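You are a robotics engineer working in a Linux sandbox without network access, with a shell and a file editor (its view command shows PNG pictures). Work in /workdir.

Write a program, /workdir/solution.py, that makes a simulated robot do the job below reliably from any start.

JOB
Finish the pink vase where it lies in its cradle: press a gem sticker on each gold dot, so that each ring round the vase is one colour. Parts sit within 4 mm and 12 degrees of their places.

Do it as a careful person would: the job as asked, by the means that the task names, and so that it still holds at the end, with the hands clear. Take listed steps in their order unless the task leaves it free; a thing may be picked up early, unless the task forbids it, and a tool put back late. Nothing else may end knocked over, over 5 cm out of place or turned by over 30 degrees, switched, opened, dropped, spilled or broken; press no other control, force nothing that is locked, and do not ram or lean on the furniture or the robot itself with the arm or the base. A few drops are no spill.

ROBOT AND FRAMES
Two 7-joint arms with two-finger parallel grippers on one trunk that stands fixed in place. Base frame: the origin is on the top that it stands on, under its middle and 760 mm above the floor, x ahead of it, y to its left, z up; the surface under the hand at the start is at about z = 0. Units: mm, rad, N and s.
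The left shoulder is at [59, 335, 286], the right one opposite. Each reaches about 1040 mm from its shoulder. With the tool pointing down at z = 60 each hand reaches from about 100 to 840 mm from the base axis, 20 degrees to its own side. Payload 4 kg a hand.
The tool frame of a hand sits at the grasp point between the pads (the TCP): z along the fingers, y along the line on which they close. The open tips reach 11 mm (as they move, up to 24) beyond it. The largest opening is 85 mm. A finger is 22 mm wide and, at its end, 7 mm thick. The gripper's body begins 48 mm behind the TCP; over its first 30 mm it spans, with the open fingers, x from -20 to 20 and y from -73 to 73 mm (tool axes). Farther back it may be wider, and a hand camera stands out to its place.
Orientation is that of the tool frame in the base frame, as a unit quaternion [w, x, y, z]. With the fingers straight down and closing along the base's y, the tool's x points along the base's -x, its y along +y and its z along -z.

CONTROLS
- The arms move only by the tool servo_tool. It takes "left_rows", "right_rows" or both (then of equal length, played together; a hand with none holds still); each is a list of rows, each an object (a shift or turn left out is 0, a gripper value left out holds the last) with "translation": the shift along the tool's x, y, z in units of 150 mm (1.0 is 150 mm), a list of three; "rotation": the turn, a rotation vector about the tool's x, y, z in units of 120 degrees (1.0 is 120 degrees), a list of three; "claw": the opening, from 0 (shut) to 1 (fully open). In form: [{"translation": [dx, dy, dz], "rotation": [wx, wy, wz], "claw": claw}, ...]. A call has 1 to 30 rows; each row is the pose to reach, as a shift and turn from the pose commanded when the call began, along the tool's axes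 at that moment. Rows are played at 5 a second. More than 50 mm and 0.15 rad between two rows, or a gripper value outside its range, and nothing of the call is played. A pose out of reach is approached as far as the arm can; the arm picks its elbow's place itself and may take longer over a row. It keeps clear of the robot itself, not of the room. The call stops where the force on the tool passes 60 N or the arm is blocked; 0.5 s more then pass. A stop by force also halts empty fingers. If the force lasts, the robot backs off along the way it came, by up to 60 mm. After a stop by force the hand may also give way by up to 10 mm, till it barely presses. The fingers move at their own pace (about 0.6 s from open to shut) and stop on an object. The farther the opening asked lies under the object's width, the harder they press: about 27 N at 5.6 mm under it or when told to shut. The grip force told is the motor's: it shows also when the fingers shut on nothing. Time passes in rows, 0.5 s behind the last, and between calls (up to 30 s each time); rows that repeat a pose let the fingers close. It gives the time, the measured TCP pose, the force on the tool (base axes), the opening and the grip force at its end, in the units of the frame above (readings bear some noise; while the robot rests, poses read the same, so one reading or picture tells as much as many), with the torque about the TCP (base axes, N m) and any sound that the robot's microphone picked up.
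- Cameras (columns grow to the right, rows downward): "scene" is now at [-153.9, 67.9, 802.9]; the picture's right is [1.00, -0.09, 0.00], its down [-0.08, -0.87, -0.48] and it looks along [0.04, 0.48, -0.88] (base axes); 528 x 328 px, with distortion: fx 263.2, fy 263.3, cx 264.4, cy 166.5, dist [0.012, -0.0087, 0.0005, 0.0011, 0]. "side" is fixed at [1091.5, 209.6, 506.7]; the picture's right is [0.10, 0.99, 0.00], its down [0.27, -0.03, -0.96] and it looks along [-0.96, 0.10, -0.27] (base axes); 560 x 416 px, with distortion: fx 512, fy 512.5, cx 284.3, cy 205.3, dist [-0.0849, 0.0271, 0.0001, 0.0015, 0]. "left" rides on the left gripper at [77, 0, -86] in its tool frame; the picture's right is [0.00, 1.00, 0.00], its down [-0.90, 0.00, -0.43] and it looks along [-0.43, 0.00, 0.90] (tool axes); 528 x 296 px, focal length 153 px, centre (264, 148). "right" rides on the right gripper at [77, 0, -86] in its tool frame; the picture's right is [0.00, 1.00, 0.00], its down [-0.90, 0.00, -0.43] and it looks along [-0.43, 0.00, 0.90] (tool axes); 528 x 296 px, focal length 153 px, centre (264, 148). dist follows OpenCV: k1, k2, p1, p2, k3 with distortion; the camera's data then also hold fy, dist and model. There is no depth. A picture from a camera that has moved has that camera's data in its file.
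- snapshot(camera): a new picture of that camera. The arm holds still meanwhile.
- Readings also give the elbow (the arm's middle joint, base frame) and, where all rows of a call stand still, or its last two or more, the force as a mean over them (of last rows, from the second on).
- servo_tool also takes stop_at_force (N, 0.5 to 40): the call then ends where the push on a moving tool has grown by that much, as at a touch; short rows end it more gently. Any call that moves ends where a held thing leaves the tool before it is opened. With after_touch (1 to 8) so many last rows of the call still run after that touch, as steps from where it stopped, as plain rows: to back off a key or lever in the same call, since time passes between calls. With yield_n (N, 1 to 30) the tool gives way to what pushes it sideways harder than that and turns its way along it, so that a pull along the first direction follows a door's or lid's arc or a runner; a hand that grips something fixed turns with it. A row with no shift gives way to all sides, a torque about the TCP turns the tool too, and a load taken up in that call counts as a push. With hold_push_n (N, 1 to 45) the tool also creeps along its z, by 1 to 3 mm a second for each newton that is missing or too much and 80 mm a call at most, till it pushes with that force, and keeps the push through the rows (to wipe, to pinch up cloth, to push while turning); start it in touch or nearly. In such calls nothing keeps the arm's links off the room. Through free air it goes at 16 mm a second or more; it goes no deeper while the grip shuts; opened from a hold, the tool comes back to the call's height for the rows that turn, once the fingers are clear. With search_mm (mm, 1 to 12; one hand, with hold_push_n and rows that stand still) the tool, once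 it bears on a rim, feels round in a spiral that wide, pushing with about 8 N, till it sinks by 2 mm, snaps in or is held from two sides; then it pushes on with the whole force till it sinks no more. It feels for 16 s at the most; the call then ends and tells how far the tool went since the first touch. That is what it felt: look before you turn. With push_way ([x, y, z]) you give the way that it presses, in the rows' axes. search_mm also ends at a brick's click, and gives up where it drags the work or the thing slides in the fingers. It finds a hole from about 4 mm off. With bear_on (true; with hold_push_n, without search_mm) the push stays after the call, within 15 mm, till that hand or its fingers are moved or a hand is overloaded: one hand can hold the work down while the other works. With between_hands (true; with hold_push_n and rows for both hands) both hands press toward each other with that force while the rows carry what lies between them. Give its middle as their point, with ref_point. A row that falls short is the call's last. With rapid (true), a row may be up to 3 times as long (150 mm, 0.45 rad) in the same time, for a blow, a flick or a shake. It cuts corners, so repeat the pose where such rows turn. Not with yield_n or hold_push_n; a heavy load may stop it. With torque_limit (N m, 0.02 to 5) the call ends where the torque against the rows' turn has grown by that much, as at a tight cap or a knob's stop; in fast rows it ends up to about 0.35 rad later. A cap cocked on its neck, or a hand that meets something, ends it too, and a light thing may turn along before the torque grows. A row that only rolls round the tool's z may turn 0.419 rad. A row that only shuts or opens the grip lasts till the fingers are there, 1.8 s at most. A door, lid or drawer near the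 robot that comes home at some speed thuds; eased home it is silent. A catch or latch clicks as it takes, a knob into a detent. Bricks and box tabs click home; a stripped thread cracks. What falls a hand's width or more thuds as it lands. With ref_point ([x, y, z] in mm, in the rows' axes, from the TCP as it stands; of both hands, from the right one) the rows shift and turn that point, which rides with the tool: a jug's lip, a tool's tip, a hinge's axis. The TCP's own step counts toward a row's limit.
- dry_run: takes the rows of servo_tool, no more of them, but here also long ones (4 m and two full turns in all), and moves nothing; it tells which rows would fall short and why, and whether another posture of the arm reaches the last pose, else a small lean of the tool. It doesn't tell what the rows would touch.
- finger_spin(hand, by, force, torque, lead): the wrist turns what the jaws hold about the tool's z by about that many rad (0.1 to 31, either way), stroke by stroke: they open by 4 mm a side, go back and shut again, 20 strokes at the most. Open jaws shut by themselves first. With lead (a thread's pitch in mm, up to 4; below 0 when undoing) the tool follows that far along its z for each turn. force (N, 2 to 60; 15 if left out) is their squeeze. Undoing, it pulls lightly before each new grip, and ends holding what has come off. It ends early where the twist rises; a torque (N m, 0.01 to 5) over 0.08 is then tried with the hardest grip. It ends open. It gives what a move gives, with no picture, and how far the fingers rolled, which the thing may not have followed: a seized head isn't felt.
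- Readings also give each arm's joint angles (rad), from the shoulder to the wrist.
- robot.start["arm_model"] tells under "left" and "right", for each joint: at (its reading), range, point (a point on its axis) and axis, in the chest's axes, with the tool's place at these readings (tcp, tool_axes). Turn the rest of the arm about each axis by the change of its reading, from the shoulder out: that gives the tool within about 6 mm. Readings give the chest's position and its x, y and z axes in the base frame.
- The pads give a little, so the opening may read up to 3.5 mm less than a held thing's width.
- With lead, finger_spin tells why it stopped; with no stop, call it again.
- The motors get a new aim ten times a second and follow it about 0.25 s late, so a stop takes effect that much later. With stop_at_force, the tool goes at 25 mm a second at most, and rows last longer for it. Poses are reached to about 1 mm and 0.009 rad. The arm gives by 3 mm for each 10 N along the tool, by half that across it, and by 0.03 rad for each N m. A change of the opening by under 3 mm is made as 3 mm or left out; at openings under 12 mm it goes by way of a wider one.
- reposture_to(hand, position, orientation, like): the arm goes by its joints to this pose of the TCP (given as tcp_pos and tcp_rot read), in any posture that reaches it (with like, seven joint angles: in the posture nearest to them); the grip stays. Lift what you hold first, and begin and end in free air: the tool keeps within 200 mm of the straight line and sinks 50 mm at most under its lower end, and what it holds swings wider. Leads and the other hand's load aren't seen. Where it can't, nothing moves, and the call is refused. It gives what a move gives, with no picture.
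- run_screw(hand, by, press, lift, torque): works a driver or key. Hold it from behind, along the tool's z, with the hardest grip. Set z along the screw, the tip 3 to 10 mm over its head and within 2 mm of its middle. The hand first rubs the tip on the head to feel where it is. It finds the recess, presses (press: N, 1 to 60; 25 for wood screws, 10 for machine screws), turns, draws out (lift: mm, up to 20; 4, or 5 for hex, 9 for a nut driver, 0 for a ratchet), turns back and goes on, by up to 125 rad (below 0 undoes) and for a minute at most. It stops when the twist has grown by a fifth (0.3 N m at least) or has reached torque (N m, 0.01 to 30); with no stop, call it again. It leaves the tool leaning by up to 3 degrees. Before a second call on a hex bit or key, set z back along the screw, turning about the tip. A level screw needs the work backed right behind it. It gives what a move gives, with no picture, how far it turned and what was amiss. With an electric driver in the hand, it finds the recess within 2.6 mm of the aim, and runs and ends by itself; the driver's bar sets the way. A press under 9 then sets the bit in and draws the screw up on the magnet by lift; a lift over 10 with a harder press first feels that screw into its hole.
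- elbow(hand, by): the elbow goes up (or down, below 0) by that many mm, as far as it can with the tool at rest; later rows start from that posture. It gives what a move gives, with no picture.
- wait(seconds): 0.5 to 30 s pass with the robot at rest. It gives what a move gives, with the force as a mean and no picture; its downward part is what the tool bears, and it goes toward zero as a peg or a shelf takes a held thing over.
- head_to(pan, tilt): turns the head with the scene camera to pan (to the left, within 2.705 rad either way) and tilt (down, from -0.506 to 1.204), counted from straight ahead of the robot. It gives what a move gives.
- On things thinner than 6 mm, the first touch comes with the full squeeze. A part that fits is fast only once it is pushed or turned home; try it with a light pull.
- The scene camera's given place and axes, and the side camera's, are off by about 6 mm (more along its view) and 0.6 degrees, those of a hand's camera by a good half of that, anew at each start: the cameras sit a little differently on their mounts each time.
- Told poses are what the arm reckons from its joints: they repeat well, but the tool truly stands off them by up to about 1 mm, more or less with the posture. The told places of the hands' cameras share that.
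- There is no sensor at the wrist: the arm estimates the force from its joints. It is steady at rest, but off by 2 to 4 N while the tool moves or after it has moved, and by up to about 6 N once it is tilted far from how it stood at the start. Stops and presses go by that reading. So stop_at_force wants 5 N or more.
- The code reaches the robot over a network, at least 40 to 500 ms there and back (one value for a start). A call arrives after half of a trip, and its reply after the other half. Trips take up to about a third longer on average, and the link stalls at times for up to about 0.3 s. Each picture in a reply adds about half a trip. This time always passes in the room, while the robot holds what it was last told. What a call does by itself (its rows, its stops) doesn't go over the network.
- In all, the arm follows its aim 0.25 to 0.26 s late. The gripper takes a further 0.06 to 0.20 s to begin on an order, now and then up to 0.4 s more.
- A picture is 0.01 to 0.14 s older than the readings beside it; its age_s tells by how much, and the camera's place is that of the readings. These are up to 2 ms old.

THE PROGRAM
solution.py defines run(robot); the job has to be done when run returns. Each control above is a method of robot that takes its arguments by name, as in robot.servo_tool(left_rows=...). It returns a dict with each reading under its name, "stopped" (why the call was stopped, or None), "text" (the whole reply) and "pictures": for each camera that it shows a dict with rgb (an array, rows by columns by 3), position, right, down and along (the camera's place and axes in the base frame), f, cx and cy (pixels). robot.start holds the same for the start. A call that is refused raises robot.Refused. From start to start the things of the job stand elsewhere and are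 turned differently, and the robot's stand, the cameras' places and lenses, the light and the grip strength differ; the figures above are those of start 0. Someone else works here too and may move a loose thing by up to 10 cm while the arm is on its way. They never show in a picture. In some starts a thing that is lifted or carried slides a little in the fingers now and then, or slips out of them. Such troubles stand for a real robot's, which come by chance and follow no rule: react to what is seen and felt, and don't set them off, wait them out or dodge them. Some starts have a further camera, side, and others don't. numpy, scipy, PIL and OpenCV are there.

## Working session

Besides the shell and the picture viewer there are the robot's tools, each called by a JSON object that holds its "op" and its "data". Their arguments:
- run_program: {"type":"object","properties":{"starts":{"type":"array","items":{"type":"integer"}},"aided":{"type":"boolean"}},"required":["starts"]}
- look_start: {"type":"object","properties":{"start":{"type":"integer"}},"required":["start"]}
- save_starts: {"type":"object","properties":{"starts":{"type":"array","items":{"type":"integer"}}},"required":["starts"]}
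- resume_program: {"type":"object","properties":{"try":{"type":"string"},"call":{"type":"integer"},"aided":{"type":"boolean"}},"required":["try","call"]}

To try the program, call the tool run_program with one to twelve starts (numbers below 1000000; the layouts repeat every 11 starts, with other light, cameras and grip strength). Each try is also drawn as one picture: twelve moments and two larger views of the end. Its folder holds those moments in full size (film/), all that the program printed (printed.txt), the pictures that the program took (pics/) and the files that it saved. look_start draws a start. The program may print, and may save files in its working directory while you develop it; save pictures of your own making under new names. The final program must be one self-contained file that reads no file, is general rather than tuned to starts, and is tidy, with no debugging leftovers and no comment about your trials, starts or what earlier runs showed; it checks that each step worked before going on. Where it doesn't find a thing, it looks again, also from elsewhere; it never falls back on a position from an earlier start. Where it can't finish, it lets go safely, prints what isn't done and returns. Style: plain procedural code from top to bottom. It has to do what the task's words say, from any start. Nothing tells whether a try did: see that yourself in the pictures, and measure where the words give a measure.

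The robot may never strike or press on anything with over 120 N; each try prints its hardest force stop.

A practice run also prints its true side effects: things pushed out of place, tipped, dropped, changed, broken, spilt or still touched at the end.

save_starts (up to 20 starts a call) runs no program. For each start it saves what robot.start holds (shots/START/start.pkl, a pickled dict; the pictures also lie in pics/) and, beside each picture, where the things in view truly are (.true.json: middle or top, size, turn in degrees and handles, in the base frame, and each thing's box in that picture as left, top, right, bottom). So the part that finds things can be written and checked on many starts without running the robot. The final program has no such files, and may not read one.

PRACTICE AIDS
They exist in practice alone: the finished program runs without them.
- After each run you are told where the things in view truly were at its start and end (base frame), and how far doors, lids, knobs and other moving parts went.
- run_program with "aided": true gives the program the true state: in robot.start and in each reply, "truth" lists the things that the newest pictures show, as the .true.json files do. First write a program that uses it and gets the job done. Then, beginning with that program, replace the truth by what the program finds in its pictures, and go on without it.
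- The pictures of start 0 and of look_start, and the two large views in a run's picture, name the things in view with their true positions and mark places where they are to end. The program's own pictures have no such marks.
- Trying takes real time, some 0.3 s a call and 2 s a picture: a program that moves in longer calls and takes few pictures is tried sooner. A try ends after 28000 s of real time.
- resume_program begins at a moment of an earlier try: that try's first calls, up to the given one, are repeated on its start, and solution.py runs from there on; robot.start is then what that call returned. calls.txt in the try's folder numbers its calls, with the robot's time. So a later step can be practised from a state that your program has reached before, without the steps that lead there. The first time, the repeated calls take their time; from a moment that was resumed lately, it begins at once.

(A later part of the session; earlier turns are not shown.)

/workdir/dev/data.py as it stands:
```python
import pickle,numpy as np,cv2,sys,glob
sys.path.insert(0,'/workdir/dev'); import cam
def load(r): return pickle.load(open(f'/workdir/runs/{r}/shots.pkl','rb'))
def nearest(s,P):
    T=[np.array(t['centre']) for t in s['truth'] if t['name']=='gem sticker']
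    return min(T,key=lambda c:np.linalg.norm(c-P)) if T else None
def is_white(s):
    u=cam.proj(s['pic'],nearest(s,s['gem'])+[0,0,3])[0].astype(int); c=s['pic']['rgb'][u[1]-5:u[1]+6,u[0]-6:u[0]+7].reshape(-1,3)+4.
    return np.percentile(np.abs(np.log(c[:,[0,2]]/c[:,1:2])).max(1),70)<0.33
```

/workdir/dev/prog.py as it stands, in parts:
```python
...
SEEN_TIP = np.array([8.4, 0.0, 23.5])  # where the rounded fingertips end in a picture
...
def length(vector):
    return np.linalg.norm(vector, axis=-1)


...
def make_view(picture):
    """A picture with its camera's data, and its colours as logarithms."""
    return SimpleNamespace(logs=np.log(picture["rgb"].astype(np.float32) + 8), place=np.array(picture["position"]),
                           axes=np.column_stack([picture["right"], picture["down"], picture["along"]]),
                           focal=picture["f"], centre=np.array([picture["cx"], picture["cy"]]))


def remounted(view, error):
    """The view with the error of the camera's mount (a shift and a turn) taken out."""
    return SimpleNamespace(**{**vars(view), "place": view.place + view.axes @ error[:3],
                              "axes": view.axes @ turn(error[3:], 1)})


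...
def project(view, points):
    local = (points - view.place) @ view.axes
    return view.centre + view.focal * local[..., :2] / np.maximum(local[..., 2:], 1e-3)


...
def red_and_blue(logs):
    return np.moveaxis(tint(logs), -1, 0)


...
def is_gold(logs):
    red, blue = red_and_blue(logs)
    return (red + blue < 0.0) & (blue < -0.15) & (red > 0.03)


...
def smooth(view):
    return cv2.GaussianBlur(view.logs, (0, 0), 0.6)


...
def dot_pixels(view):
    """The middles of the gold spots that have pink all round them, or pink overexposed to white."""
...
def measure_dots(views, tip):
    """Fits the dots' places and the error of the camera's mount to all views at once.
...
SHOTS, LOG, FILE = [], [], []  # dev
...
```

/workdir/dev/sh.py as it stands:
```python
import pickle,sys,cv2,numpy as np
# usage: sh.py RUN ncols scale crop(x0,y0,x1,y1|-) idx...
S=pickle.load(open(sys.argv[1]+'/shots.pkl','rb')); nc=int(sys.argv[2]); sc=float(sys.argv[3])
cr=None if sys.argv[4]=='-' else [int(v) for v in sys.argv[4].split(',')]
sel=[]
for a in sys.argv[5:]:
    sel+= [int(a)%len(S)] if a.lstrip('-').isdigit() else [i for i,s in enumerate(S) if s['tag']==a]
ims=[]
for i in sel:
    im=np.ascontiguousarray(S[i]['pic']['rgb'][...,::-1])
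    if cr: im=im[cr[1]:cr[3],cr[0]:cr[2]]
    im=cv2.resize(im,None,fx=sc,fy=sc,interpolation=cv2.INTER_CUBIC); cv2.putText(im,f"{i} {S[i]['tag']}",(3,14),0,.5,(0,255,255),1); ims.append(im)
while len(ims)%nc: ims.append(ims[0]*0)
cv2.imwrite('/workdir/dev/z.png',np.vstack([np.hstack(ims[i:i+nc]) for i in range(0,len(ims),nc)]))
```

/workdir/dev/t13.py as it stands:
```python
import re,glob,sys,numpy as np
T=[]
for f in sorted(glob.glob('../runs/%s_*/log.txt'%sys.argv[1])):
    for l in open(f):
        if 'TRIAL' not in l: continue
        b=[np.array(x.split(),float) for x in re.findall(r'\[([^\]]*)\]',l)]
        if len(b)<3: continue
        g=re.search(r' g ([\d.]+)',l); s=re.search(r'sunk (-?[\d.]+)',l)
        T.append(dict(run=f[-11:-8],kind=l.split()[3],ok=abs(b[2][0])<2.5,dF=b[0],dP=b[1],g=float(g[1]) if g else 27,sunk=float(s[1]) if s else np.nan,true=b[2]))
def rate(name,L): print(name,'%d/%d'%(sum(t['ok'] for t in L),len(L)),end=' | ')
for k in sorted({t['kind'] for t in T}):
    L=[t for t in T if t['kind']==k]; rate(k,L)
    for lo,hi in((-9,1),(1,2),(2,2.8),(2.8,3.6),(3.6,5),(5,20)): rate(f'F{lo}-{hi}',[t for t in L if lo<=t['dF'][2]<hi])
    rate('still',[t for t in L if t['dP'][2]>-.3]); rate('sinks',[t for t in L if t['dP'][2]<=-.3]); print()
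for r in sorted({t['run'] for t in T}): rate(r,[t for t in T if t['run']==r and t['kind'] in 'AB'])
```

```bash
cd /workdir/dev; python t13.py 030; echo; for s in 101 104 106 107 108 113 114; do echo $s $(grep FOUND ../runs/030_start$s/log.txt)  $(grep hover ../runs/030_start$s/log.txt | sed 's/.*true//' | tr '\n' ' '); grep fine ../runs/030_start$s/log.txt | cut -c1-200; done; for s in 107 108 113; do echo $s; grep -E "TRIAL|regrip|STOP|TEXT" ../runs/030_start$s/log.txt | awk '/regrip/{printf "   rg %s\n",$4; next} {printf "%s", $0}' | cut -c1-150 | head -28; done
```

```text
H 33/38 | F-9-1 2/3 | F1-2 8/9 | F2-2.8 13/14 | F2.8-3.6 6/7 | F3.6-5 3/4 | F5-20 1/1 | still 0/1 | sinks 33/37 | 
I 18/34 | F-9-1 2/6 | F1-2 4/6 | F2-2.8 11/15 | F2.8-3.6 0/1 | F3.6-5 1/2 | F5-20 0/4 | still 4/18 | sinks 14/16 | 
K 35/40 | F-9-1 4/5 | F1-2 4/5 | F2-2.8 12/13 | F2.8-3.6 12/13 | F3.6-5 3/4 | F5-20 0/0 | still 0/0 | sinks 35/40 | 
M 21/34 | F-9-1 1/4 | F1-2 9/12 | F2-2.8 3/6 | F2.8-3.6 6/9 | F3.6-5 2/3 | F5-20 0/0 | still 0/0 | sinks 21/34 | 
N 30/33 | F-9-1 30/31 | F1-2 0/1 | F2-2.8 0/1 | F2.8-3.6 0/0 | F3.6-5 0/0 | F5-20 0/0 | still 0/0 | sinks 30/33 | 
P 27/34 | F-9-1 3/4 | F1-2 0/1 | F2-2.8 10/12 | F2.8-3.6 5/7 | F3.6-5 6/7 | F5-20 3/3 | still 0/0 | sinks 27/34 | 
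Q 29/34 | F-9-1 5/8 | F1-2 8/8 | F2-2.8 8/8 | F2.8-3.6 5/5 | F3.6-5 2/3 | F5-20 1/2 | still 0/0 | sinks 29/34 | 
101 0/0 | 104 0/0 | 106 0/0 | 107 0/0 | 108 0/0 | 113 0/0 | 114 0/0 | 
101 89 #13 FOUND 11 10 [ 0.59 0.41 -0.35] [ 0.41 -0.33 -0.35] [ 0.82 0.26 -0.35]
48 #7 fine [ 85.16 505.19  64.37] [0. 1. 0.] BA 10 [6, 6, 6, 6, 6, 6, 6, 6, 5, 4] rms 0.06 [ 2.5   3.02 -5.71] [-0.06  0.12 -0.12] [260.88 161.63] sway 0.7
104 86 #13 FOUND 12 11 [-0.29 0.52 -0.35] [-0.67 -0.06 -0.35] [ 0.34 0.57 -0.35]
50 #7 fine [  15.27 -504.27   64.93] [ 0.01 -1.    0.  ] BA 11 [6, 6, 6, 6, 6, 6, 6, 6, 6, 6, 6] rms 0.05 [-3.08  2.07 -0.56] [-0.4   0.11  0.17] [267.71 161.58] sway 0.2
106 113 #16 FOUND 12 11 [-0.11 0.42 -0.35] [-0.55 0.64 -0.35] [ 0.01 0.61 -0.35]
49 #7 fine [ 84.71 504.17  64.3 ] [-0.  1.  0.] BA 11 [6, 6, 6, 6, 6, 6, 6, 6, 6, 5, 4] rms 0.06 [-0.26  1.57 -3.74] [-0.36  0.32  0.14] [263.04 161.83] sway 0.6
107 87 #13 FOUND 12 11 [-3.2 0.82 -0.35] [-3.1 0.11 -0.35]
49 #7 fine [  16.75 -497.36   65.18] [-0.01 -1.    0.  ] BA 11 [6, 6, 6, 6, 6, 6, 6, 6, 6, 6, 6] rms 0.08 [-3.99 -1.94  1.74] [-0.06  0.13  0.63] [268.74 168.31] sway 2.7
108 88 #13 FOUND 11 11 [-2.88 1.77 -0.35] [-2.63 0.34 -0.35] [-1.97 1.35 -0.35]
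51 #7 fine [  16.17 -499.89   64.43] [-0. -1.  0.] BA 11 [6, 6, 6, 5, 6, 5, 6, 5, 6, 6, 6] rms 0.06 [-2.41  0.46 -0.45] [-0.12  0.39 -0.11] [265.32 164.18] sway 2.5
113 170 #19 FOUND 11 11 [-0.09 1.18 -0.35]
54 #7 fine [ 84.7  510.43  63.94] [0. 1. 0.] BA 11 [6, 6, 6, 5, 6, 6, 6, 6, 6, 6, 4] rms 0.06 [ 4.44  7.07 -4.1 ] [-0.44  0.32  0.11] [258.2  157.75] sway 0.6
114 88 #13 FOUND 11 11 [ 0.45 1.42 -0.35] [ 0.28 -0.2 -0.35] [ 0.27 0.27 -0.35]
51 #7 fine [  15.55 -502.04   63.99] [-0. -1.  0.] BA 11 [6, 6, 6, 6, 6, 6, 6, 6, 6, 6, 6] rms 0.05 [1.15 0.7  1.27] [-0.11 -0.31 -0.07] [264.01 163.57] sway 0.3
107
1 #-1 TEXT ['left hand out of reach, approached as far as the arm can: row 3 (row 3: joint 6 at its end (1 is at the shoulder); short by 22.0 mm and 0
161 #17 TRIAL P 0 h 0.2 w0 19.2 g 36.6 w 19.2 sunk 0.2 dF [-0.2 -2.2  3.3] dP [-0.7  0.5 -1.9] hand -0.4 ax -0.5 [ 0.46 -0.3  -0.32]   rg 19.2
181 #18 TRIAL H 0 h -0.1 w0 19.2 g 3.2 w 19.2 sunk -0.6 dF [-0.4 -1.   1.8] dP [-0.  -0.3 -1.5] hand 0.1 ax -1.0 [-0.47 -1.29  0.06]   rg 19.2
212 #19 TRIAL I 1 h 0.2 w0 19.2 g 2.6 w 19.2 sunk 1.7 dF [-0.7  1.2  7.7] dP [0.  0.1 0. ] hand -0.2 ax 0.0 [-4.93 -1.27 -0.26]   rg 19.2
232 #20 TRIAL P 1 h 0.2 w0 19.2 g 36.9 w 19.2 sunk -0.1 dF [0.3 0.4 2.7] dP [ 0.1 -0.1 -1.9] hand -0.1 ax 0.0 [-4.93 -1.27 -0.26]   rg 19.2
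250 #21 TRIAL K 0 h -0.1 w0 19.2 g 3.1 w 19.2 sunk -0.5 dF [ 0.  -0.6  2. ] dP [-0.3  0.8 -1.9] hand -0.4 ax -1.5 [ 0.45 -2.3  -0.32]   rg 19.2
267 #22 TRIAL N 0 h 0.0 w0 19.2 g 3.5 w 19.2 dF [1.2 0.  0.1] dP [ 0.1  0.  -3.8] hand -0.3 ax -0.0 [-0.46 -0.29  0.06]   rg 19.2
285 #23 TRIAL M 0 h 0.0 w0 19.2 g 3.5 w 19.2 sunk -0.3 dF [-0.  -0.6  1.2] dP [-0.2  0.1 -2.2] hand -0.3 ax -0.5 [-0.46 -0.29  0.06]   rg 19.2
304 #24 TRIAL I 0 h 0.3 w0 19.2 g 3.2 w 19.2 sunk -0.6 dF [ 0.3 -0.6  2.6] dP [-0.5  0.1 -1. ] hand 0.1 ax 2.0 [ 0.47  1.7  -0.33]   rg 19.2
327 #25 TRIAL Q 0 h -0.5 w0 19.2 g 3.4 w 19.2 sunk 0.8 dF [0.5 0.5 2.8] dP [-0.4  0.7 -3.2] hand -0.6 ax -0.5 [ 0.46 -0.3  -0.32]   rg 19.2
343 #26 TRIAL N 0 h 0.5 w0 19.2 g 3.3 w 19.2 dF [-1.   0.5  0.7] dP [-0.3 -0.2 -4. ] hand 0.0 ax 0.5 [-0.46  0.71  0.06]   rg 19.2
363 #27 TRIAL M 1 h 0.9 w0 19.2 g 2.9 w 19.2 sunk -0.7 dF [-1.   2.1  4.1] dP [-0.2 -0.7 -2.6] hand -0.2 ax 0.5 [-4.92  0.73 -0.27]   rg 19.2
381 #28 TRIAL Q 1 h -0.1 w0 19.2 g 2.7 w 19.2 sunk -0.7 dF [ 0.  -0.7  3. ] dP [-0.4 -0.6 -2.6] hand 0.5 ax -0.0 [ 0.46 -0.3  -0.32]   rg 19.2
401 #29 TRIAL H 0 h 0.2 w0 19.2 g 2.9 w 19.2 sunk -0.3 dF [1.5 0.5 2.4] dP [-0.4 -0.3 -1.9] hand 0.1 ax -0.5 [-0.46 -0.29  0.06]   rg 19.2
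425 #30 TRIAL K 1 h 0.8 w0 19.2 g 3.0 w 19.2 sunk -0.3 dF [ 2.2 -0.   2.1] dP [-0.4 -0.5 -2.5] hand 0.1 ax 0.5 [-4.92  0.73 -0.27]470 #33 TRIAL P 0 h 
488 #34 TRIAL M 0 h -0.2 w0 19.5 g 3.8 w 19.5 sunk -1.0 dF [0.3 1.1 2.4] dP [-0.7 -0.2 -2.3] hand -0.3 ax 1.5 [ 4.66 -1.47 -0.7 ]   rg 19.2
519 #35 TRIAL I 0 h -0.1 w0 19.2 g 2.6 w 19.2 sunk 1.4 dF [-0.1  2.4  5.7] dP [ 0.1 -0.2  0.1] hand 0.2 ax 0.5 [ 4.66 -1.47 -0.7 ]   rg 19.2
547 #36 TRIAL Q 0 h -0.2 w0 19.2 g 3.1 w 19.2 sunk 1.3 dF [-2.   0.3 -0.8] dP [ 0.6  0.  -2.3] hand 0.0 ax 1.0 [ 5.05 -1.47 -1.62]   rg 19.2
576 #37 TRIAL H 0 h -0.0 w0 19.2 g 3.0 w 19.2 sunk 1.6 dF [ 0.4 -0.8  3.6] dP [-0.1  0.6 -2.5] hand 0.5 ax -0.5 [-0.34 -2.44 -1.73]   rg 19.2
597 #38 TRIAL I 1 h -0.2 w0 19.2 g 2.9 w 19.2 sunk -1.1 dF [-0.5  1.1  2.6] dP [-0.2 -0.5 -0.9] hand -0.6 ax 0.5 [-0.33 -1.44 -1.73]   rg 19.2
620 #39 TRIAL P 0 h -0.1 w0 19.2 g 36.8 w 19.2 sunk 0.1 dF [1.8 0.1 4.1] dP [ 0.   0.7 -2.4] hand 0.5 ax 0.5 [-0.33 -1.44 -1.73]   rg 19.2
636 #40 TRIAL N 0 h 0.3 w0 19.2 g 2.9 w 19.2 dF [-0.7  0.5 -0.7] dP [ 0.4  0.6 -4.5] hand 0.2 ax -1.0 [-0.34 -2.44 -1.73]   rg 19.2
654 #41 TRIAL K 0 h -0.2 w0 19.2 g 3.5 w 19.2 sunk -0.5 dF [1.  0.7 1.3] dP [-0.1  0.1 -1.6] hand -0.1 ax -0.0 [ 0.59 -1.45 -1.34]   rg 19.2
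673 #42 TRIAL M 0 h 0.5 w0 19.2 g 1.4 w 18.8 sunk -1.9 dF [-1.1 -1.1  1.5] dP [ 0.   1.2 -1.6] hand -0.7 ax -3.5 [ 9.9  -2.49 -2.82]   rg 17.2
108
138 #16 TRIAL K 1 h 0.0 w0 19.6 g 2.8 w 19.2 sunk -0.7 dF [-0.9  0.8  3.2] dP [-0.4 -0.7 -2.1] hand 0.4 ax 2.0 [0.26 2.73 0.37]   rg 19.2
161 #17 TRIAL H 0 h -0.3 w0 19.2 g 3.5 w 19.2 sunk -0.6 dF [ 0.1 -1.4  2. ] dP [-0.4 -0.3 -2.3] hand 0.0 ax -0.5 [ 0.24 -0.27  0.37]   rg 19.2
177 #18 TRIAL N 0 h 0.0 w0 19.2 g 2.7 w 19.6 dF [-1.3 -1.4 -1.2] dP [-0.1 -0.4 -4.2] hand -0.1 ax 0.5 [0.25 0.73 0.37]   rg 19.2
199 #19 TRIAL Q 0 h 0.0 w0 19.2 g 3.2 w 19.2 sunk 0.1 dF [-0.2  1.2  3.5] dP [-0.1 -0.  -3.5] hand 0.1 ax -0.0 [0.25 0.73 0.37]   rg 19.2
215 #20 TRIAL N 0 h 0.2 w0 19.2 g 3.3 w 19.2 dF [-0.3 -1.2 -0.5] dP [-0.2 -0.5 -3.7] hand -0.0 ax -0.0 [ 0.24 -0.27  0.37]   rg 19.2
234 #21 TRIAL Q 1 h 0.0 w0 19.2 g 3.7 w 19.2 sunk -0.7 dF [ 0.3 -1.5  2.4] dP [-0.1 -0.7 -2.8] hand 0.6 ax -0.0 [ 0.24 -0.27  0.37]   rg 19.2
252 #22 TRIAL K 0 h 0.1 w0 19.2 g 3.4 w 19.2 sunk -0.1 dF [-0.1  0.7  3.1] dP [-0.9 -0.2 -1.2] hand 0.3 ax 0.5 [0.25 0.73 0.37]   rg 19.2
269 #23 TRIAL I 1 h 0.4 w0 19.2 g 3.2 w 19.2 sunk -0.8 dF [-1.8  0.7  3.1] dP [-0.   0.  -0.1] hand 0.1 ax 0.0 [-4.21  0.75 -0.01]   rg 19.2
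285 #24 TRIAL I 1 h 0.0 w0 19.2 g 3.4 w 19.2 sunk -0.8 dF [ 0.6 -0.6  1.9] dP [0. 0. 0.] hand -0.4 ax 0.5 [-5.14  0.75  0.36]   rg 19.2
307 #25 TRIAL P 1 h -0.1 w0 19.2 g 37.5 w 19.2 sunk -0.0 dF [-0.5 -1.5  4.6] dP [-0.6 -0.3 -2.6] hand 0.2 ax -0.5 [-4.21 -0.25 -0.01]   rg 19.2
323 #26 TRIAL M 1 h 0.3 w0 19.2 g 3.1 w 19.2 sunk -0.8 dF [-0.7  0.4  2.3] dP [-0.4 -0.4 -2.4] hand -0.0 ax -1.0 [-4.21 -0.25 -0.01]   rg 19.2
342 #27 TRIAL H 1 h -0.1 w0 19.2 g 2.9 w 19.2 sunk -0.8 dF [-1.2 -1.3  2.6] dP [ 0.4 -0.4 -1.4] hand 0.0 ax -0.5 [ 0.24 -0.27  0.37]   rg 19.2
363 #28 TRIAL P 0 h 0.2 w0 19.2 g 37.6 w 19.2 sunk -0.1 dF [1.9 0.3 2.4] dP [-0.1 -0.8 -2.6] hand 0.5 ax -0.0 [0.25 0.73 0.37]   rg 19.2
380 #29 TRIAL M 0 h 0.1 w0 19.2 g 2.8 w 19.2 sunk -1.1 dF [-2.6 -1.   1.8] dP [-0.8  0.2 -2.3] hand -0.1 ax -0.5 [ 0.24 -0.27  0.37]   rg 19.2
399 #30 TRIAL K 0 h 0.8 w0 19.2 g 3.3 w 19.2 sunk -0.2 dF [ 2.2 -0.5  2.9] dP [-0.7  0.3 -1.7] hand -0.3 ax 1.0 [0.25 1.73 0.37]   rg 19.2
428 #31 TRIAL H 0 h 0.0 w0 19.2 g 3.5 w 19.2 sunk 1.9 dF [-2.8  1.1  3.5] dP [-0.  -0.3 -2.6] hand -0.2 ax -0.0 [-0.13 -0.27 -0.56]   rg 19.2
445 #32 TRIAL K 0 h 0.6 w0 19.2 g 3.4 w 19.2 sunk -0.4 dF [ 0.5 -1.4  3.1] dP [-0.7  0.1 -1.7] hand 0.0 ax 0.5 [0.25 0.73 0.37]   rg 19.2
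466 #33 TRIAL H 0 h -0.6 w0 19.2 g 3.2 w 19.2 sunk -0.9 dF [-0.3 -0.9  2.1] dP [-0.8 -0.4 -1.4] hand 0.3 ax 0.5 [0.25 0.73 0.37]   rg 19.2
485 #34 TRIAL K 0 h 0.4 w0 19.2 g 2.8 w 19.2 sunk -0.1 dF [-0.3 -1.2  2.5] dP [-0.1  0.7 -2.1] hand -0.5 ax 0.5 [1.18 0.73 0.  ]   rg 19.2
504 #35 TRIAL H 0 h -0.4 w0 19.2 g 3.6 w 19.2 sunk -0.4 dF [ 0.  -0.3  2.7] dP [ 0.1 -0.2 -2.2] hand 0.1 ax -0.0 [-0.13 -0.27 -0.56]   rg 19.2
515 #35 TEXT ['heard: thud']560 #38 TRIAL Q 0 h 0.0 w0 19.6 g 0.9 w 19.6 sunk 2.2 dF [-0.5  0.5 -0.1] dP [-0.1 -0.1 -2.6] hand -0.1 ax -0.0 [0.26 0.03
578 #39 TRIAL Q 1 h -0.1 w0 19.2 g 3.5 w 19.2 sunk -0.8 dF [-0.7  0.1  1.2] dP [-0.3 -0.6 -2.8] hand 0.1 ax 1.0 [0.27 2.03 0.02]   rg 19.2
595 #40 TRIAL M 0 h -0.0 w0 19.2 g 3.0 w 19.2 sunk -0.5 dF [ 0.9 -1.3  3.2] dP [-0.2 -0.1 -1.8] hand -0.1 ax -0.5 [0.26 0.03 0.03]   rg 19.2
611 #41 TRIAL N 0 h -0.3 w0 19.2 g 3.2 w 19.2 dF [-0.3 -0.8  0.3] dP [-0.3 -0.2 -4. ] hand -0.0 ax 1.0 [0.27 1.03 0.02]   rg 19.2
631 #42 TRIAL M 1 h -0.2 w0 19.2 g 3.5 w 19.2 sunk -0.5 dF [ 1.1 -0.1  1.8] dP [-0.5  0.3 -1.4] hand -0.3 ax 1.0 [-5.12  1.05  0.05]   rg 19.2
656 #43 TRIAL P 1 h -0.9 w0 19.2 g 37.9 w 19.2 sunk -0.2 dF [ 0.6 -1.   2.2] dP [-0.1 -0.6 -2.4] hand 0.3 ax 0.5 [-4.19  1.05 -0.32]   rg 19.2
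676 #44 TRIAL H 1 h -0.2 w0 19.2 g 3.6 w 19.2 sunk -0.3 dF [-0.9  0.7  2.3] dP [ 0.1 -0.7 -2.6] hand 0.1 ax -0.0 [0.26 0.03 0.03]   rg 19.2
708 #45 TRIAL K 1 h 0.2 w0 19.2 g 3.6 w 19.6 LEFT dF [0.7 0.7 4.2] dP [-1.  -0.2 -1.3] hand -0.1 ax -0.5 [-5.12  0.05  0.05]   rg 19.2
113
107 #13 TEXT ["left hand out of reach, approached as far as the arm can: row 6 (row 6: the arm would meet the robot's body; short by 8.0 mm and 0.052 
```

```bash
cd /workdir/dev; grep -vE "site|  *gem " ../runs/030_start113/log.txt | cut -c1-210 | tail -42; grep site ../runs/030_start113/log.txt | head -2; python sh.py ../runs/030_start101 3 1.3 100,0,428,200 2 3 4 5 6 7; cp z.png z1.png;  python sh.py ../runs/030_start113 3 1.3 100,0,428,200 20 21 22 ; python - <<'E'
import cv2,numpy as np
cv2.imwrite('z.png',np.vstack([cv2.imread('z1.png'),cv2.imread('z.png')]))
E
```

```text
34 #3 travel miss 0.4 [131. 475. 193.] [-0.9  0.2 -0.2  2.2  0.2  1.2 -1.1]
38 #4 travel miss 0.5 [ 81. 495. 181.] [-1.7  0.1 -0.3  2.2  0.   1.1 -0.1]
41 #5 travel miss 0.2 [ 31. 475. 193.] [-2.4  0.2 -0.   2.3 -0.3  1.2  1. ]
45 #6 travel miss 0.5 [ 81. 500. 216.] [-2.  -0.2 -0.4  2.4 -0.1  1.   1.1]
50 #7 POSTURE [-2.02 -0.38 -0.31  1.89 -0.12  1.61  1.12]
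54 #7 rough [ 80.8  510.43 106.  ] [-0.  1.  0.]
54 #7 fine [ 84.7  510.43  63.94] [0. 1. 0.] BA 11 [6, 6, 6, 5, 6, 6, 6, 6, 6, 6, 4] rms 0.06 [ 4.44  7.07 -4.1 ] [-0.44  0.32  0.11] [258.2  157.75] sway 0.6
54 #7 spot [ 84.49 737.81  16.  ]
60 #7 travel miss 0.7 [ 83. 718. 150.] [-1.4  0.4  0.2  1.9 -0.1  0.8 -0.8]
64 #8 travel miss 0.2 [ 82. 693. 165.] [-1.5  0.3 -0.   2.   0.   0.8 -0. ]
67 #9 travel miss 0.3 [ 83. 718. 150.] [-1.7  0.4 -0.2  1.9  0.1  0.8  0.8]
67 #10 spot [ 45.04 186.62  16.  ]
88 #10 travel miss 0.6 [ 47. 207. 150.] [ 0.6  0.1 -1.1  2.5  0.1  0.9 -1.1]
93 #11 travel miss 0.6 [ 50. 231. 165.] [ 0.4  0.1 -1.3  2.5  0.1  1.  -0.1]
98 #12 travel miss 0.7 [ 47. 207. 150.] [ 0.5  0.2 -1.4  2.5  0.3  0.9  0.5]
99 #13 spot [-107.95    2.89   16.  ]
107 #13 TEXT ["left hand out of reach, approached as far as the arm can: row 6 (row 6: the arm would meet the robot's body; short by 8.0 mm and 0.052 rad)"]
110 #13 POSTURE [ 0.75 -0.21 -0.82  1.74 -0.18  1.69  0.4 ]
116 #13 TEXT ["left hand out of reach, approached as far as the arm can: row 10 (row 10: the arm would meet the robot's body; short by 19.0 mm and 0.0 rad)"]
120 #14 TEXT ["left hand out of reach, approached as far as the arm can: row 2 (row 2: the arm would meet the robot's body; short by 19.0 mm and 0.122 rad)"]
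122 #14 POSTURE [ 1.16 -0.02 -0.51  1.64 -0.01  1.51 -0.52]
128 #14 TEXT ["left hand out of reach, approached as far as the arm can: row 11 (row 11: the arm would meet the robot's body; short by 13.0 mm and 0.035 rad)"]
132 #15 TEXT ["left hand out of reach, approached as far as the arm can: row 2 (row 2: the arm would meet the robot's body; short by 13.0 mm and 0.14 rad)"]
134 #15 POSTURE [ 1.13 -0.05 -0.58  1.66 -0.02  1.52  0.04]
140 #15 TEXT ["left hand out of reach, approached as far as the arm can: row 10 (row 10: the arm would meet the robot's body; short by 19.0 mm and 0.105 rad)"]
141 #16 spot [326.85 580.05  16.  ]
163 #16 travel miss 1.4 [312. 566. 150.] [-0.2  0.4  0.7  2.1 -0.3  0.8 -0.5]
167 #17 travel miss 1.7 [294. 549. 165.] [-0.3  0.2  0.5  2.1 -0.2  0.8  0.2]
170 #18 travel miss 1.9 [312. 566. 150.] [-0.5  0.3  0.3  2.1 -0.1  0.8  1. ]
170 #19 FOUND 11 11
182 #19 travel miss 1.5 [ 33. 725.  70.] [-1.2  0.9  0.8  1.7 -0.5  1.2  0.5]
182 #20 hover [ 0.  -0.5  0. ] [0.54 0.84] 2.77 lean 20 true [-0.09  1.18 -0.35]
191 #20 push 3.0:1.5 0.0 0.0 1.1 2.7 5.1 -2.0:-1.0
197 #20 settle 0.5 1.4 0.5
199 #20 grip 19.6 2.0
205 #20 travel miss 1.3 [124. 435. 159.] [-0.1  0.4  1.   2.3 -0.1  1.1 -0.4]
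208 #21 dot [ 0.53  0.18 -0.22]
213 #21 push 5.0:4.5 1.3 5.0 3.4:4.0
229 #21 push 4.7:3.8 -0.2 -0.1 0.0 -0.2 0.2 0.4 1.0 1.3 2.3:2.2
231 #22 TRIAL Q 1 h 0.0 w0 19.2 g 2.3 w 19.2 sunk 1.8 dF [-0.5  2.1  0.9] dP [ 0.3 -0.3 -2.5] hand -1.0 ax -0.5 [-1.9  -0.9   0.37]
236 #22 settle 4.2 5.5 0.1
238 #22 regrip 14.4
54 #7 site [100.53 433.73 102.66] [ 0.38 -0.    0.92] 41.9 [0.6 0.8]
54 #7 site [100.49 457.59 103.07] [ 0.38 -0.    0.93] 42.3 [-0.76  0.65]
```

View /workdir/dev/z.png

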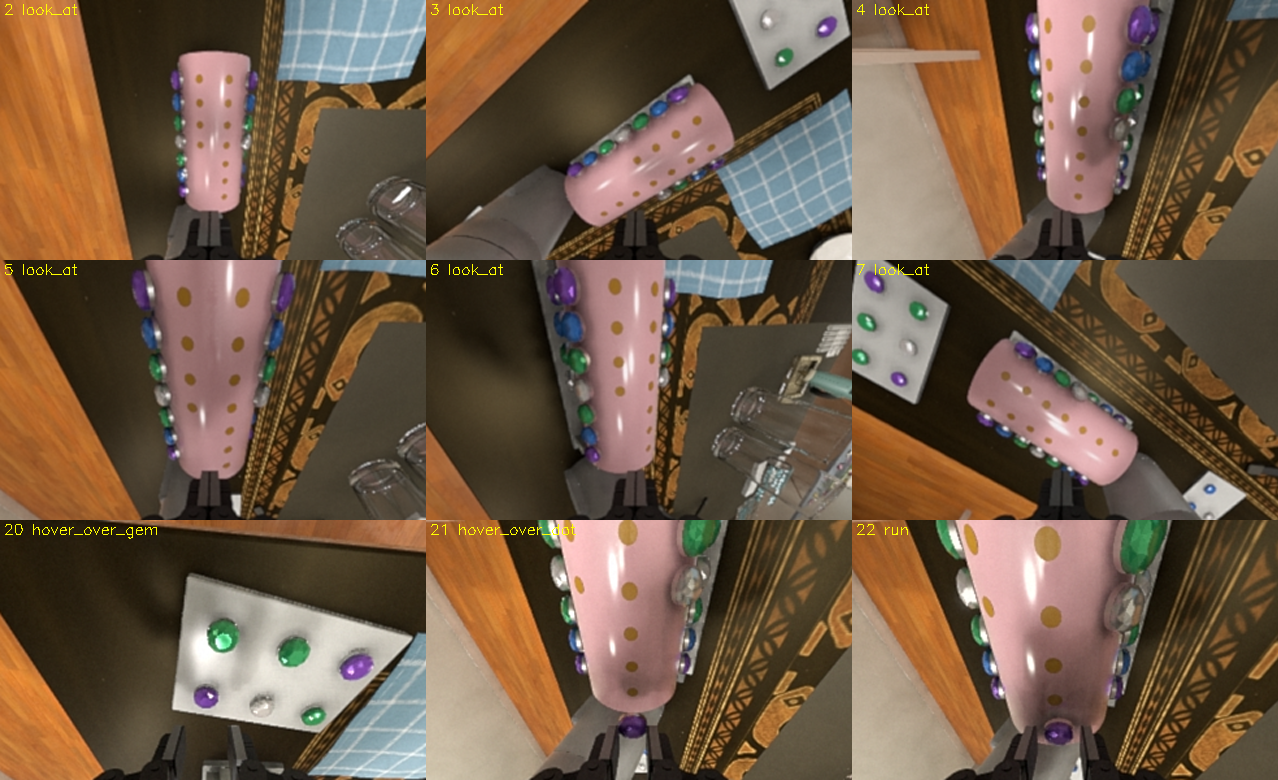

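```bash
cd /workdir/dev; grep -E "site|^[0-9]+ #[0-9]+ gem " ../runs/030_start113/log.txt | cut -c1-90; for f in ../runs/0{29,30}_start*/log.txt; do echo -n "$f " | cut -c9-21 | tr '\n' ' '; awk '/ grip /{printf "g%s,%s ", $4,$5} / dot /{w=1} /push/&&w{split($NF,a,":"); printf "L%s | ", a[2]; w=0}' $f; echo; done
```

```text
54 #7 site [100.53 433.73 102.66] [ 0.38 -0.    0.92] 41.9 [0.6 0.8]
54 #7 site [100.49 457.59 103.07] [ 0.38 -0.    0.93] 42.3 [-0.76  0.65]
54 #7 site [100.65 480.79 102.69] [ 0.38 -0.    0.92] 41.9 [-0.82 -0.57]
54 #7 site [ 68.7  504.32 102.7 ] [-0.38  0.    0.92] 41.9 [0. 0.]
54 #7 site [100.66 504.3  102.78] [ 0.38 -0.    0.92] 42.0 [0. 0.]
54 #7 site [100.87 527.65 102.51] [ 0.39 -0.    0.92] 41.8 [-0.83 -0.55]
54 #7 site [ 68.74 527.75 102.73] [-0.38  0.    0.92] 42.0 [-0.83 -0.55]
54 #7 site [ 68.79 551.25 102.81] [-0.38  0.    0.92] 42.0 [-0.78  0.63]
54 #7 site [100.93 551.19 102.66] [ 0.38 -0.    0.92] 41.9 [-0.78  0.63]
54 #7 site [ 68.93 574.69 102.87] [-0.38  0.    0.93] 42.1 [0.57 0.82]
54 #7 site [100.94 574.69 103.  ] [ 0.38 -0.    0.92] 42.2 [0.57 0.82]
67 #10 gem [ 86.49 765.81   9.  ] [-0.85 -0.53] 2.78 0.17
67 #10 gem [ 32.99 724.31   9.  ] [0.56 0.83] 2.77 0.16
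67 #10 gem [ 40.49 773.31   9.  ] [-0.85 -0.53] 2.77 0.17
67 #10 gem [132.99 758.31   9.  ] [0.56 0.83] 2.72 0.15
67 #10 gem [124.49 708.81   9.  ] [-0.86 -0.51] 2.71 0.14
67 #10 gem [ 78.99 717.31   9.  ] [ 0.07 -0.1 ] 0.92 0.14
99 #13 gem [  9.04 161.12   9.  ] [0.56 0.83] 2.71 0.18
99 #13 gem [ 84.54 217.62   9.  ] [-0.81  0.58] 2.55 0.16
99 #13 gem [ 46.54 189.62   9.  ] [-0.79  0.61] 2.54 0.17
99 #13 gem [ 76.54 149.12   9.  ] [ 0.06 -0.08] 0.93 0.15
170 #19 gem [251.85 706.55   0.  ] [-0.48  0.13] 0.64 0.33
029_start100/ g20.0,1.4 L0.1 | g19.2,1.5 L-0.0 | g19.2,1.4 L-0.6 | 
029_start101/ 
029_start102/ g19.6,1.0 L0.4 | g20.0,2.0 L1.8 | g19.6,1.1 L0.2 | 
029_start103/ g20.0,1.1 L-0.4 | g20.0,1.3 L-0.1 | g19.6,1.7 L1.0 | 
029_start104/ 
029_start105/ g19.2,1.1 L0.7 | g20.0,1.2 L0.9 | g19.5,1.3 L0.7 | 
029_start106/ 
029_start107/ 
029_start108/ g19.9,1.3 L0.4 | g19.9,2.2 L1.8 | g19.6,2.1 L1.5 | 
029_start109/ g20.0,1.5 L0.7 | g19.6,1.5 L1.0 | g20.0,1.1 L0.0 | 
029_start110/ g20.0,1.6 L0.3 | g20.0,1.9 L0.7 | g20.0,1.3 L-0.3 | 
029_start111/ g20.0,1.5 L0.8 | g19.1,1.6 L0.5 | g19.1,0.9 L0.5 | 
030_start101/ g19.6,1.6 L0.8 | g19.6,1.6 L0.2 | g19.6,1.7 L0.7 | 
030_start104/ g19.6,1.2 L-0.7 | g19.6,1.9 L0.4 | g20.1,2.1 L0.7 | 
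030_start106/ g19.5,1.3 L0.4 | g20.1,1.8 L1.1 | g20.1,1.7 L1.5 | 
030_start107/ g19.5,1.8 L1.1 | g19.5,1.9 L0.1 | 
030_start108/ g19.6,1.5 L0.7 | g19.6,2.2 L1.8 | g19.9,2.0 L1.4 | 
030_start113/ g19.6,2.0 L4.0 | 
030_start114/ g19.6,1.3 L1.0 | g19.6,1.7 L1.2 | g20.0,2.0 L1.6 | 
```

```bash
cd /workdir/dev; cat > t14.py <<'E'
from data import *
from prog import *
import prog
np.set_printoptions(precision=2,suppress=True,linewidth=220)
for r in sys.argv[1:]:
    S=load(r); sv=S[2:8]; V=[make_view(s['pic']) for s in sv]
    P,R=sv[-1]['pose']; dots,e=measure_dots(V,P+R@SEEN_TIP); b=LOG[-1]
    left=dots[0][1]>0; D=np.array([101.1,434.5,102.8]) if left else np.array([-1.1,-434.5,102.8]); o=[]
    for v in V:
        px=project(remounted(v,e),D); logs=smooth(v); c,rw=np.round(px).astype(int)
        blue=red_and_blue(logs)[1]; w=blue[rw-5:rw+6,c-5:c+6]; g=is_gold(logs)[rw-4:rw+5,c-4:c+5].sum()
        d=dot_pixels(v); o.append('%s%d/%.2f'%('+' if length(d-px).min()<3 else '-',g,np.median(w)-w[3:8,3:8].min()))
    print(r,b[1],b[2],b[3],b[4],b[-2],b[-1],*o)
E
python t14.py 030_start{101,104,106,107,108,113,114}
```

```text
030_start101 10 [6, 6, 6, 6, 6, 6, 6, 6, 5, 4] rms 0.06 [ 2.4   2.97 -5.64] [260.88 161.63] sway 0.7 -1/0.41 -2/0.40 +10/0.53 -3/0.41 -0/0.22 +10/0.63
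030_start104 11 [6, 6, 6, 6, 6, 6, 6, 6, 6, 6, 6] rms 0.05 [-2.99  1.97 -0.42] [267.71 161.58] sway 0.2 +10/0.61 +12/0.63 +17/0.69 +11/0.64 +5/0.37 +21/0.73
030_start106 11 [6, 6, 6, 6, 6, 6, 6, 6, 6, 5, 4] rms 0.06 [-0.26  1.57 -3.74] [263.04 161.83] sway 0.6 -2/0.33 +5/0.36 +13/0.55 +6/0.39 -0/0.17 +16/0.52
030_start107 11 [6, 6, 6, 6, 6, 6, 6, 6, 6, 6, 6] rms 0.08 [-3.91 -1.9   1.64] [268.74 168.31] sway 2.7 +9/0.63 +11/0.64 +17/0.64 +14/0.65 +8/0.38 +21/0.77
030_start108 11 [6, 6, 6, 5, 6, 5, 6, 5, 6, 6, 6] rms 0.06 [-2.41  0.51 -0.53] [265.32 164.18] sway 2.5 +14/0.60 +17/0.67 +23/0.67 +18/0.67 +24/0.41 +26/0.74
030_start113 11 [6, 6, 6, 5, 6, 6, 6, 6, 6, 6, 4] rms 0.06 [ 4.44  7.07 -4.1 ] [258.2  157.75] sway 0.6 +5/0.47 +6/0.47 +14/0.62 +8/0.50 -0/0.26 +18/0.71
030_start114 11 [6, 6, 6, 6, 6, 6, 6, 6, 6, 6, 6] rms 0.05 [1.01 0.7  1.27] [264.01 163.57] sway 0.3 +9/0.67 +15/0.68 +18/0.64 +15/0.69 +14/0.40 +20/0.77
```

```bash
cd /workdir/dev; for f in ../runs/0{29,30}_start*/log.txt; do awk '/ dot /{w=1} /TRIAL/&&w{n=split($0,a,"["); sub(/\]/,"",a[n]); split(a[n],b," "); match($0,/ax [-0-9.]+/); printf "%s(%s) ", b[2], substr($0,RSTART+3,RLENGTH-3); w=0}' $f; done; echo; python sh.py ../runs/030_start113 3 1.0 50,0,478,296 11 12 13; cp z.png z1.png; python sh.py ../runs/029_start110 3 1.0 50,0,478,296 11 12 13; python - <<'E'
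import cv2,numpy as np
cv2.imwrite('z.png',np.vstack([cv2.imread('z1.png'),cv2.imread('z.png')]))
E
```

```text
-0.39(1.0) -0.76(0.0) 0.38(2.0) -0.48(1.5) -1.23(-0.5) -0.81(-1.0) -0.1(1.0) 1.72(3.5) -0.46(-0.0) 0.59(1.5) -0.55(-0.0) -0.29(0.5) 0.31(-1.5) 1.98(0.0) 1.89(1.5) -1.9(-1.0) -0.11(-1.0) 0.79(2.0) -0.23(-1.5) 1.21(0.5) 1.59(2.0) -1.46(-0.4) -0.13(1.0) 1.31(2.0) -1.48(-1.0) 1.15(1.0) 1.33(2.5) 1.17(2.5) 0.03(1.0) 0.08(0.0) 0.79(2.5) 0.62(0.5) 1.7(1.5) 1.71(1.5) 0.56(1.5) 2.73(2.0) 0.03(-0.0) 0.9(1.0) -0.9(-0.5) 0.52(2.0) -1.24(0.5) 0.27(2.0) 
```

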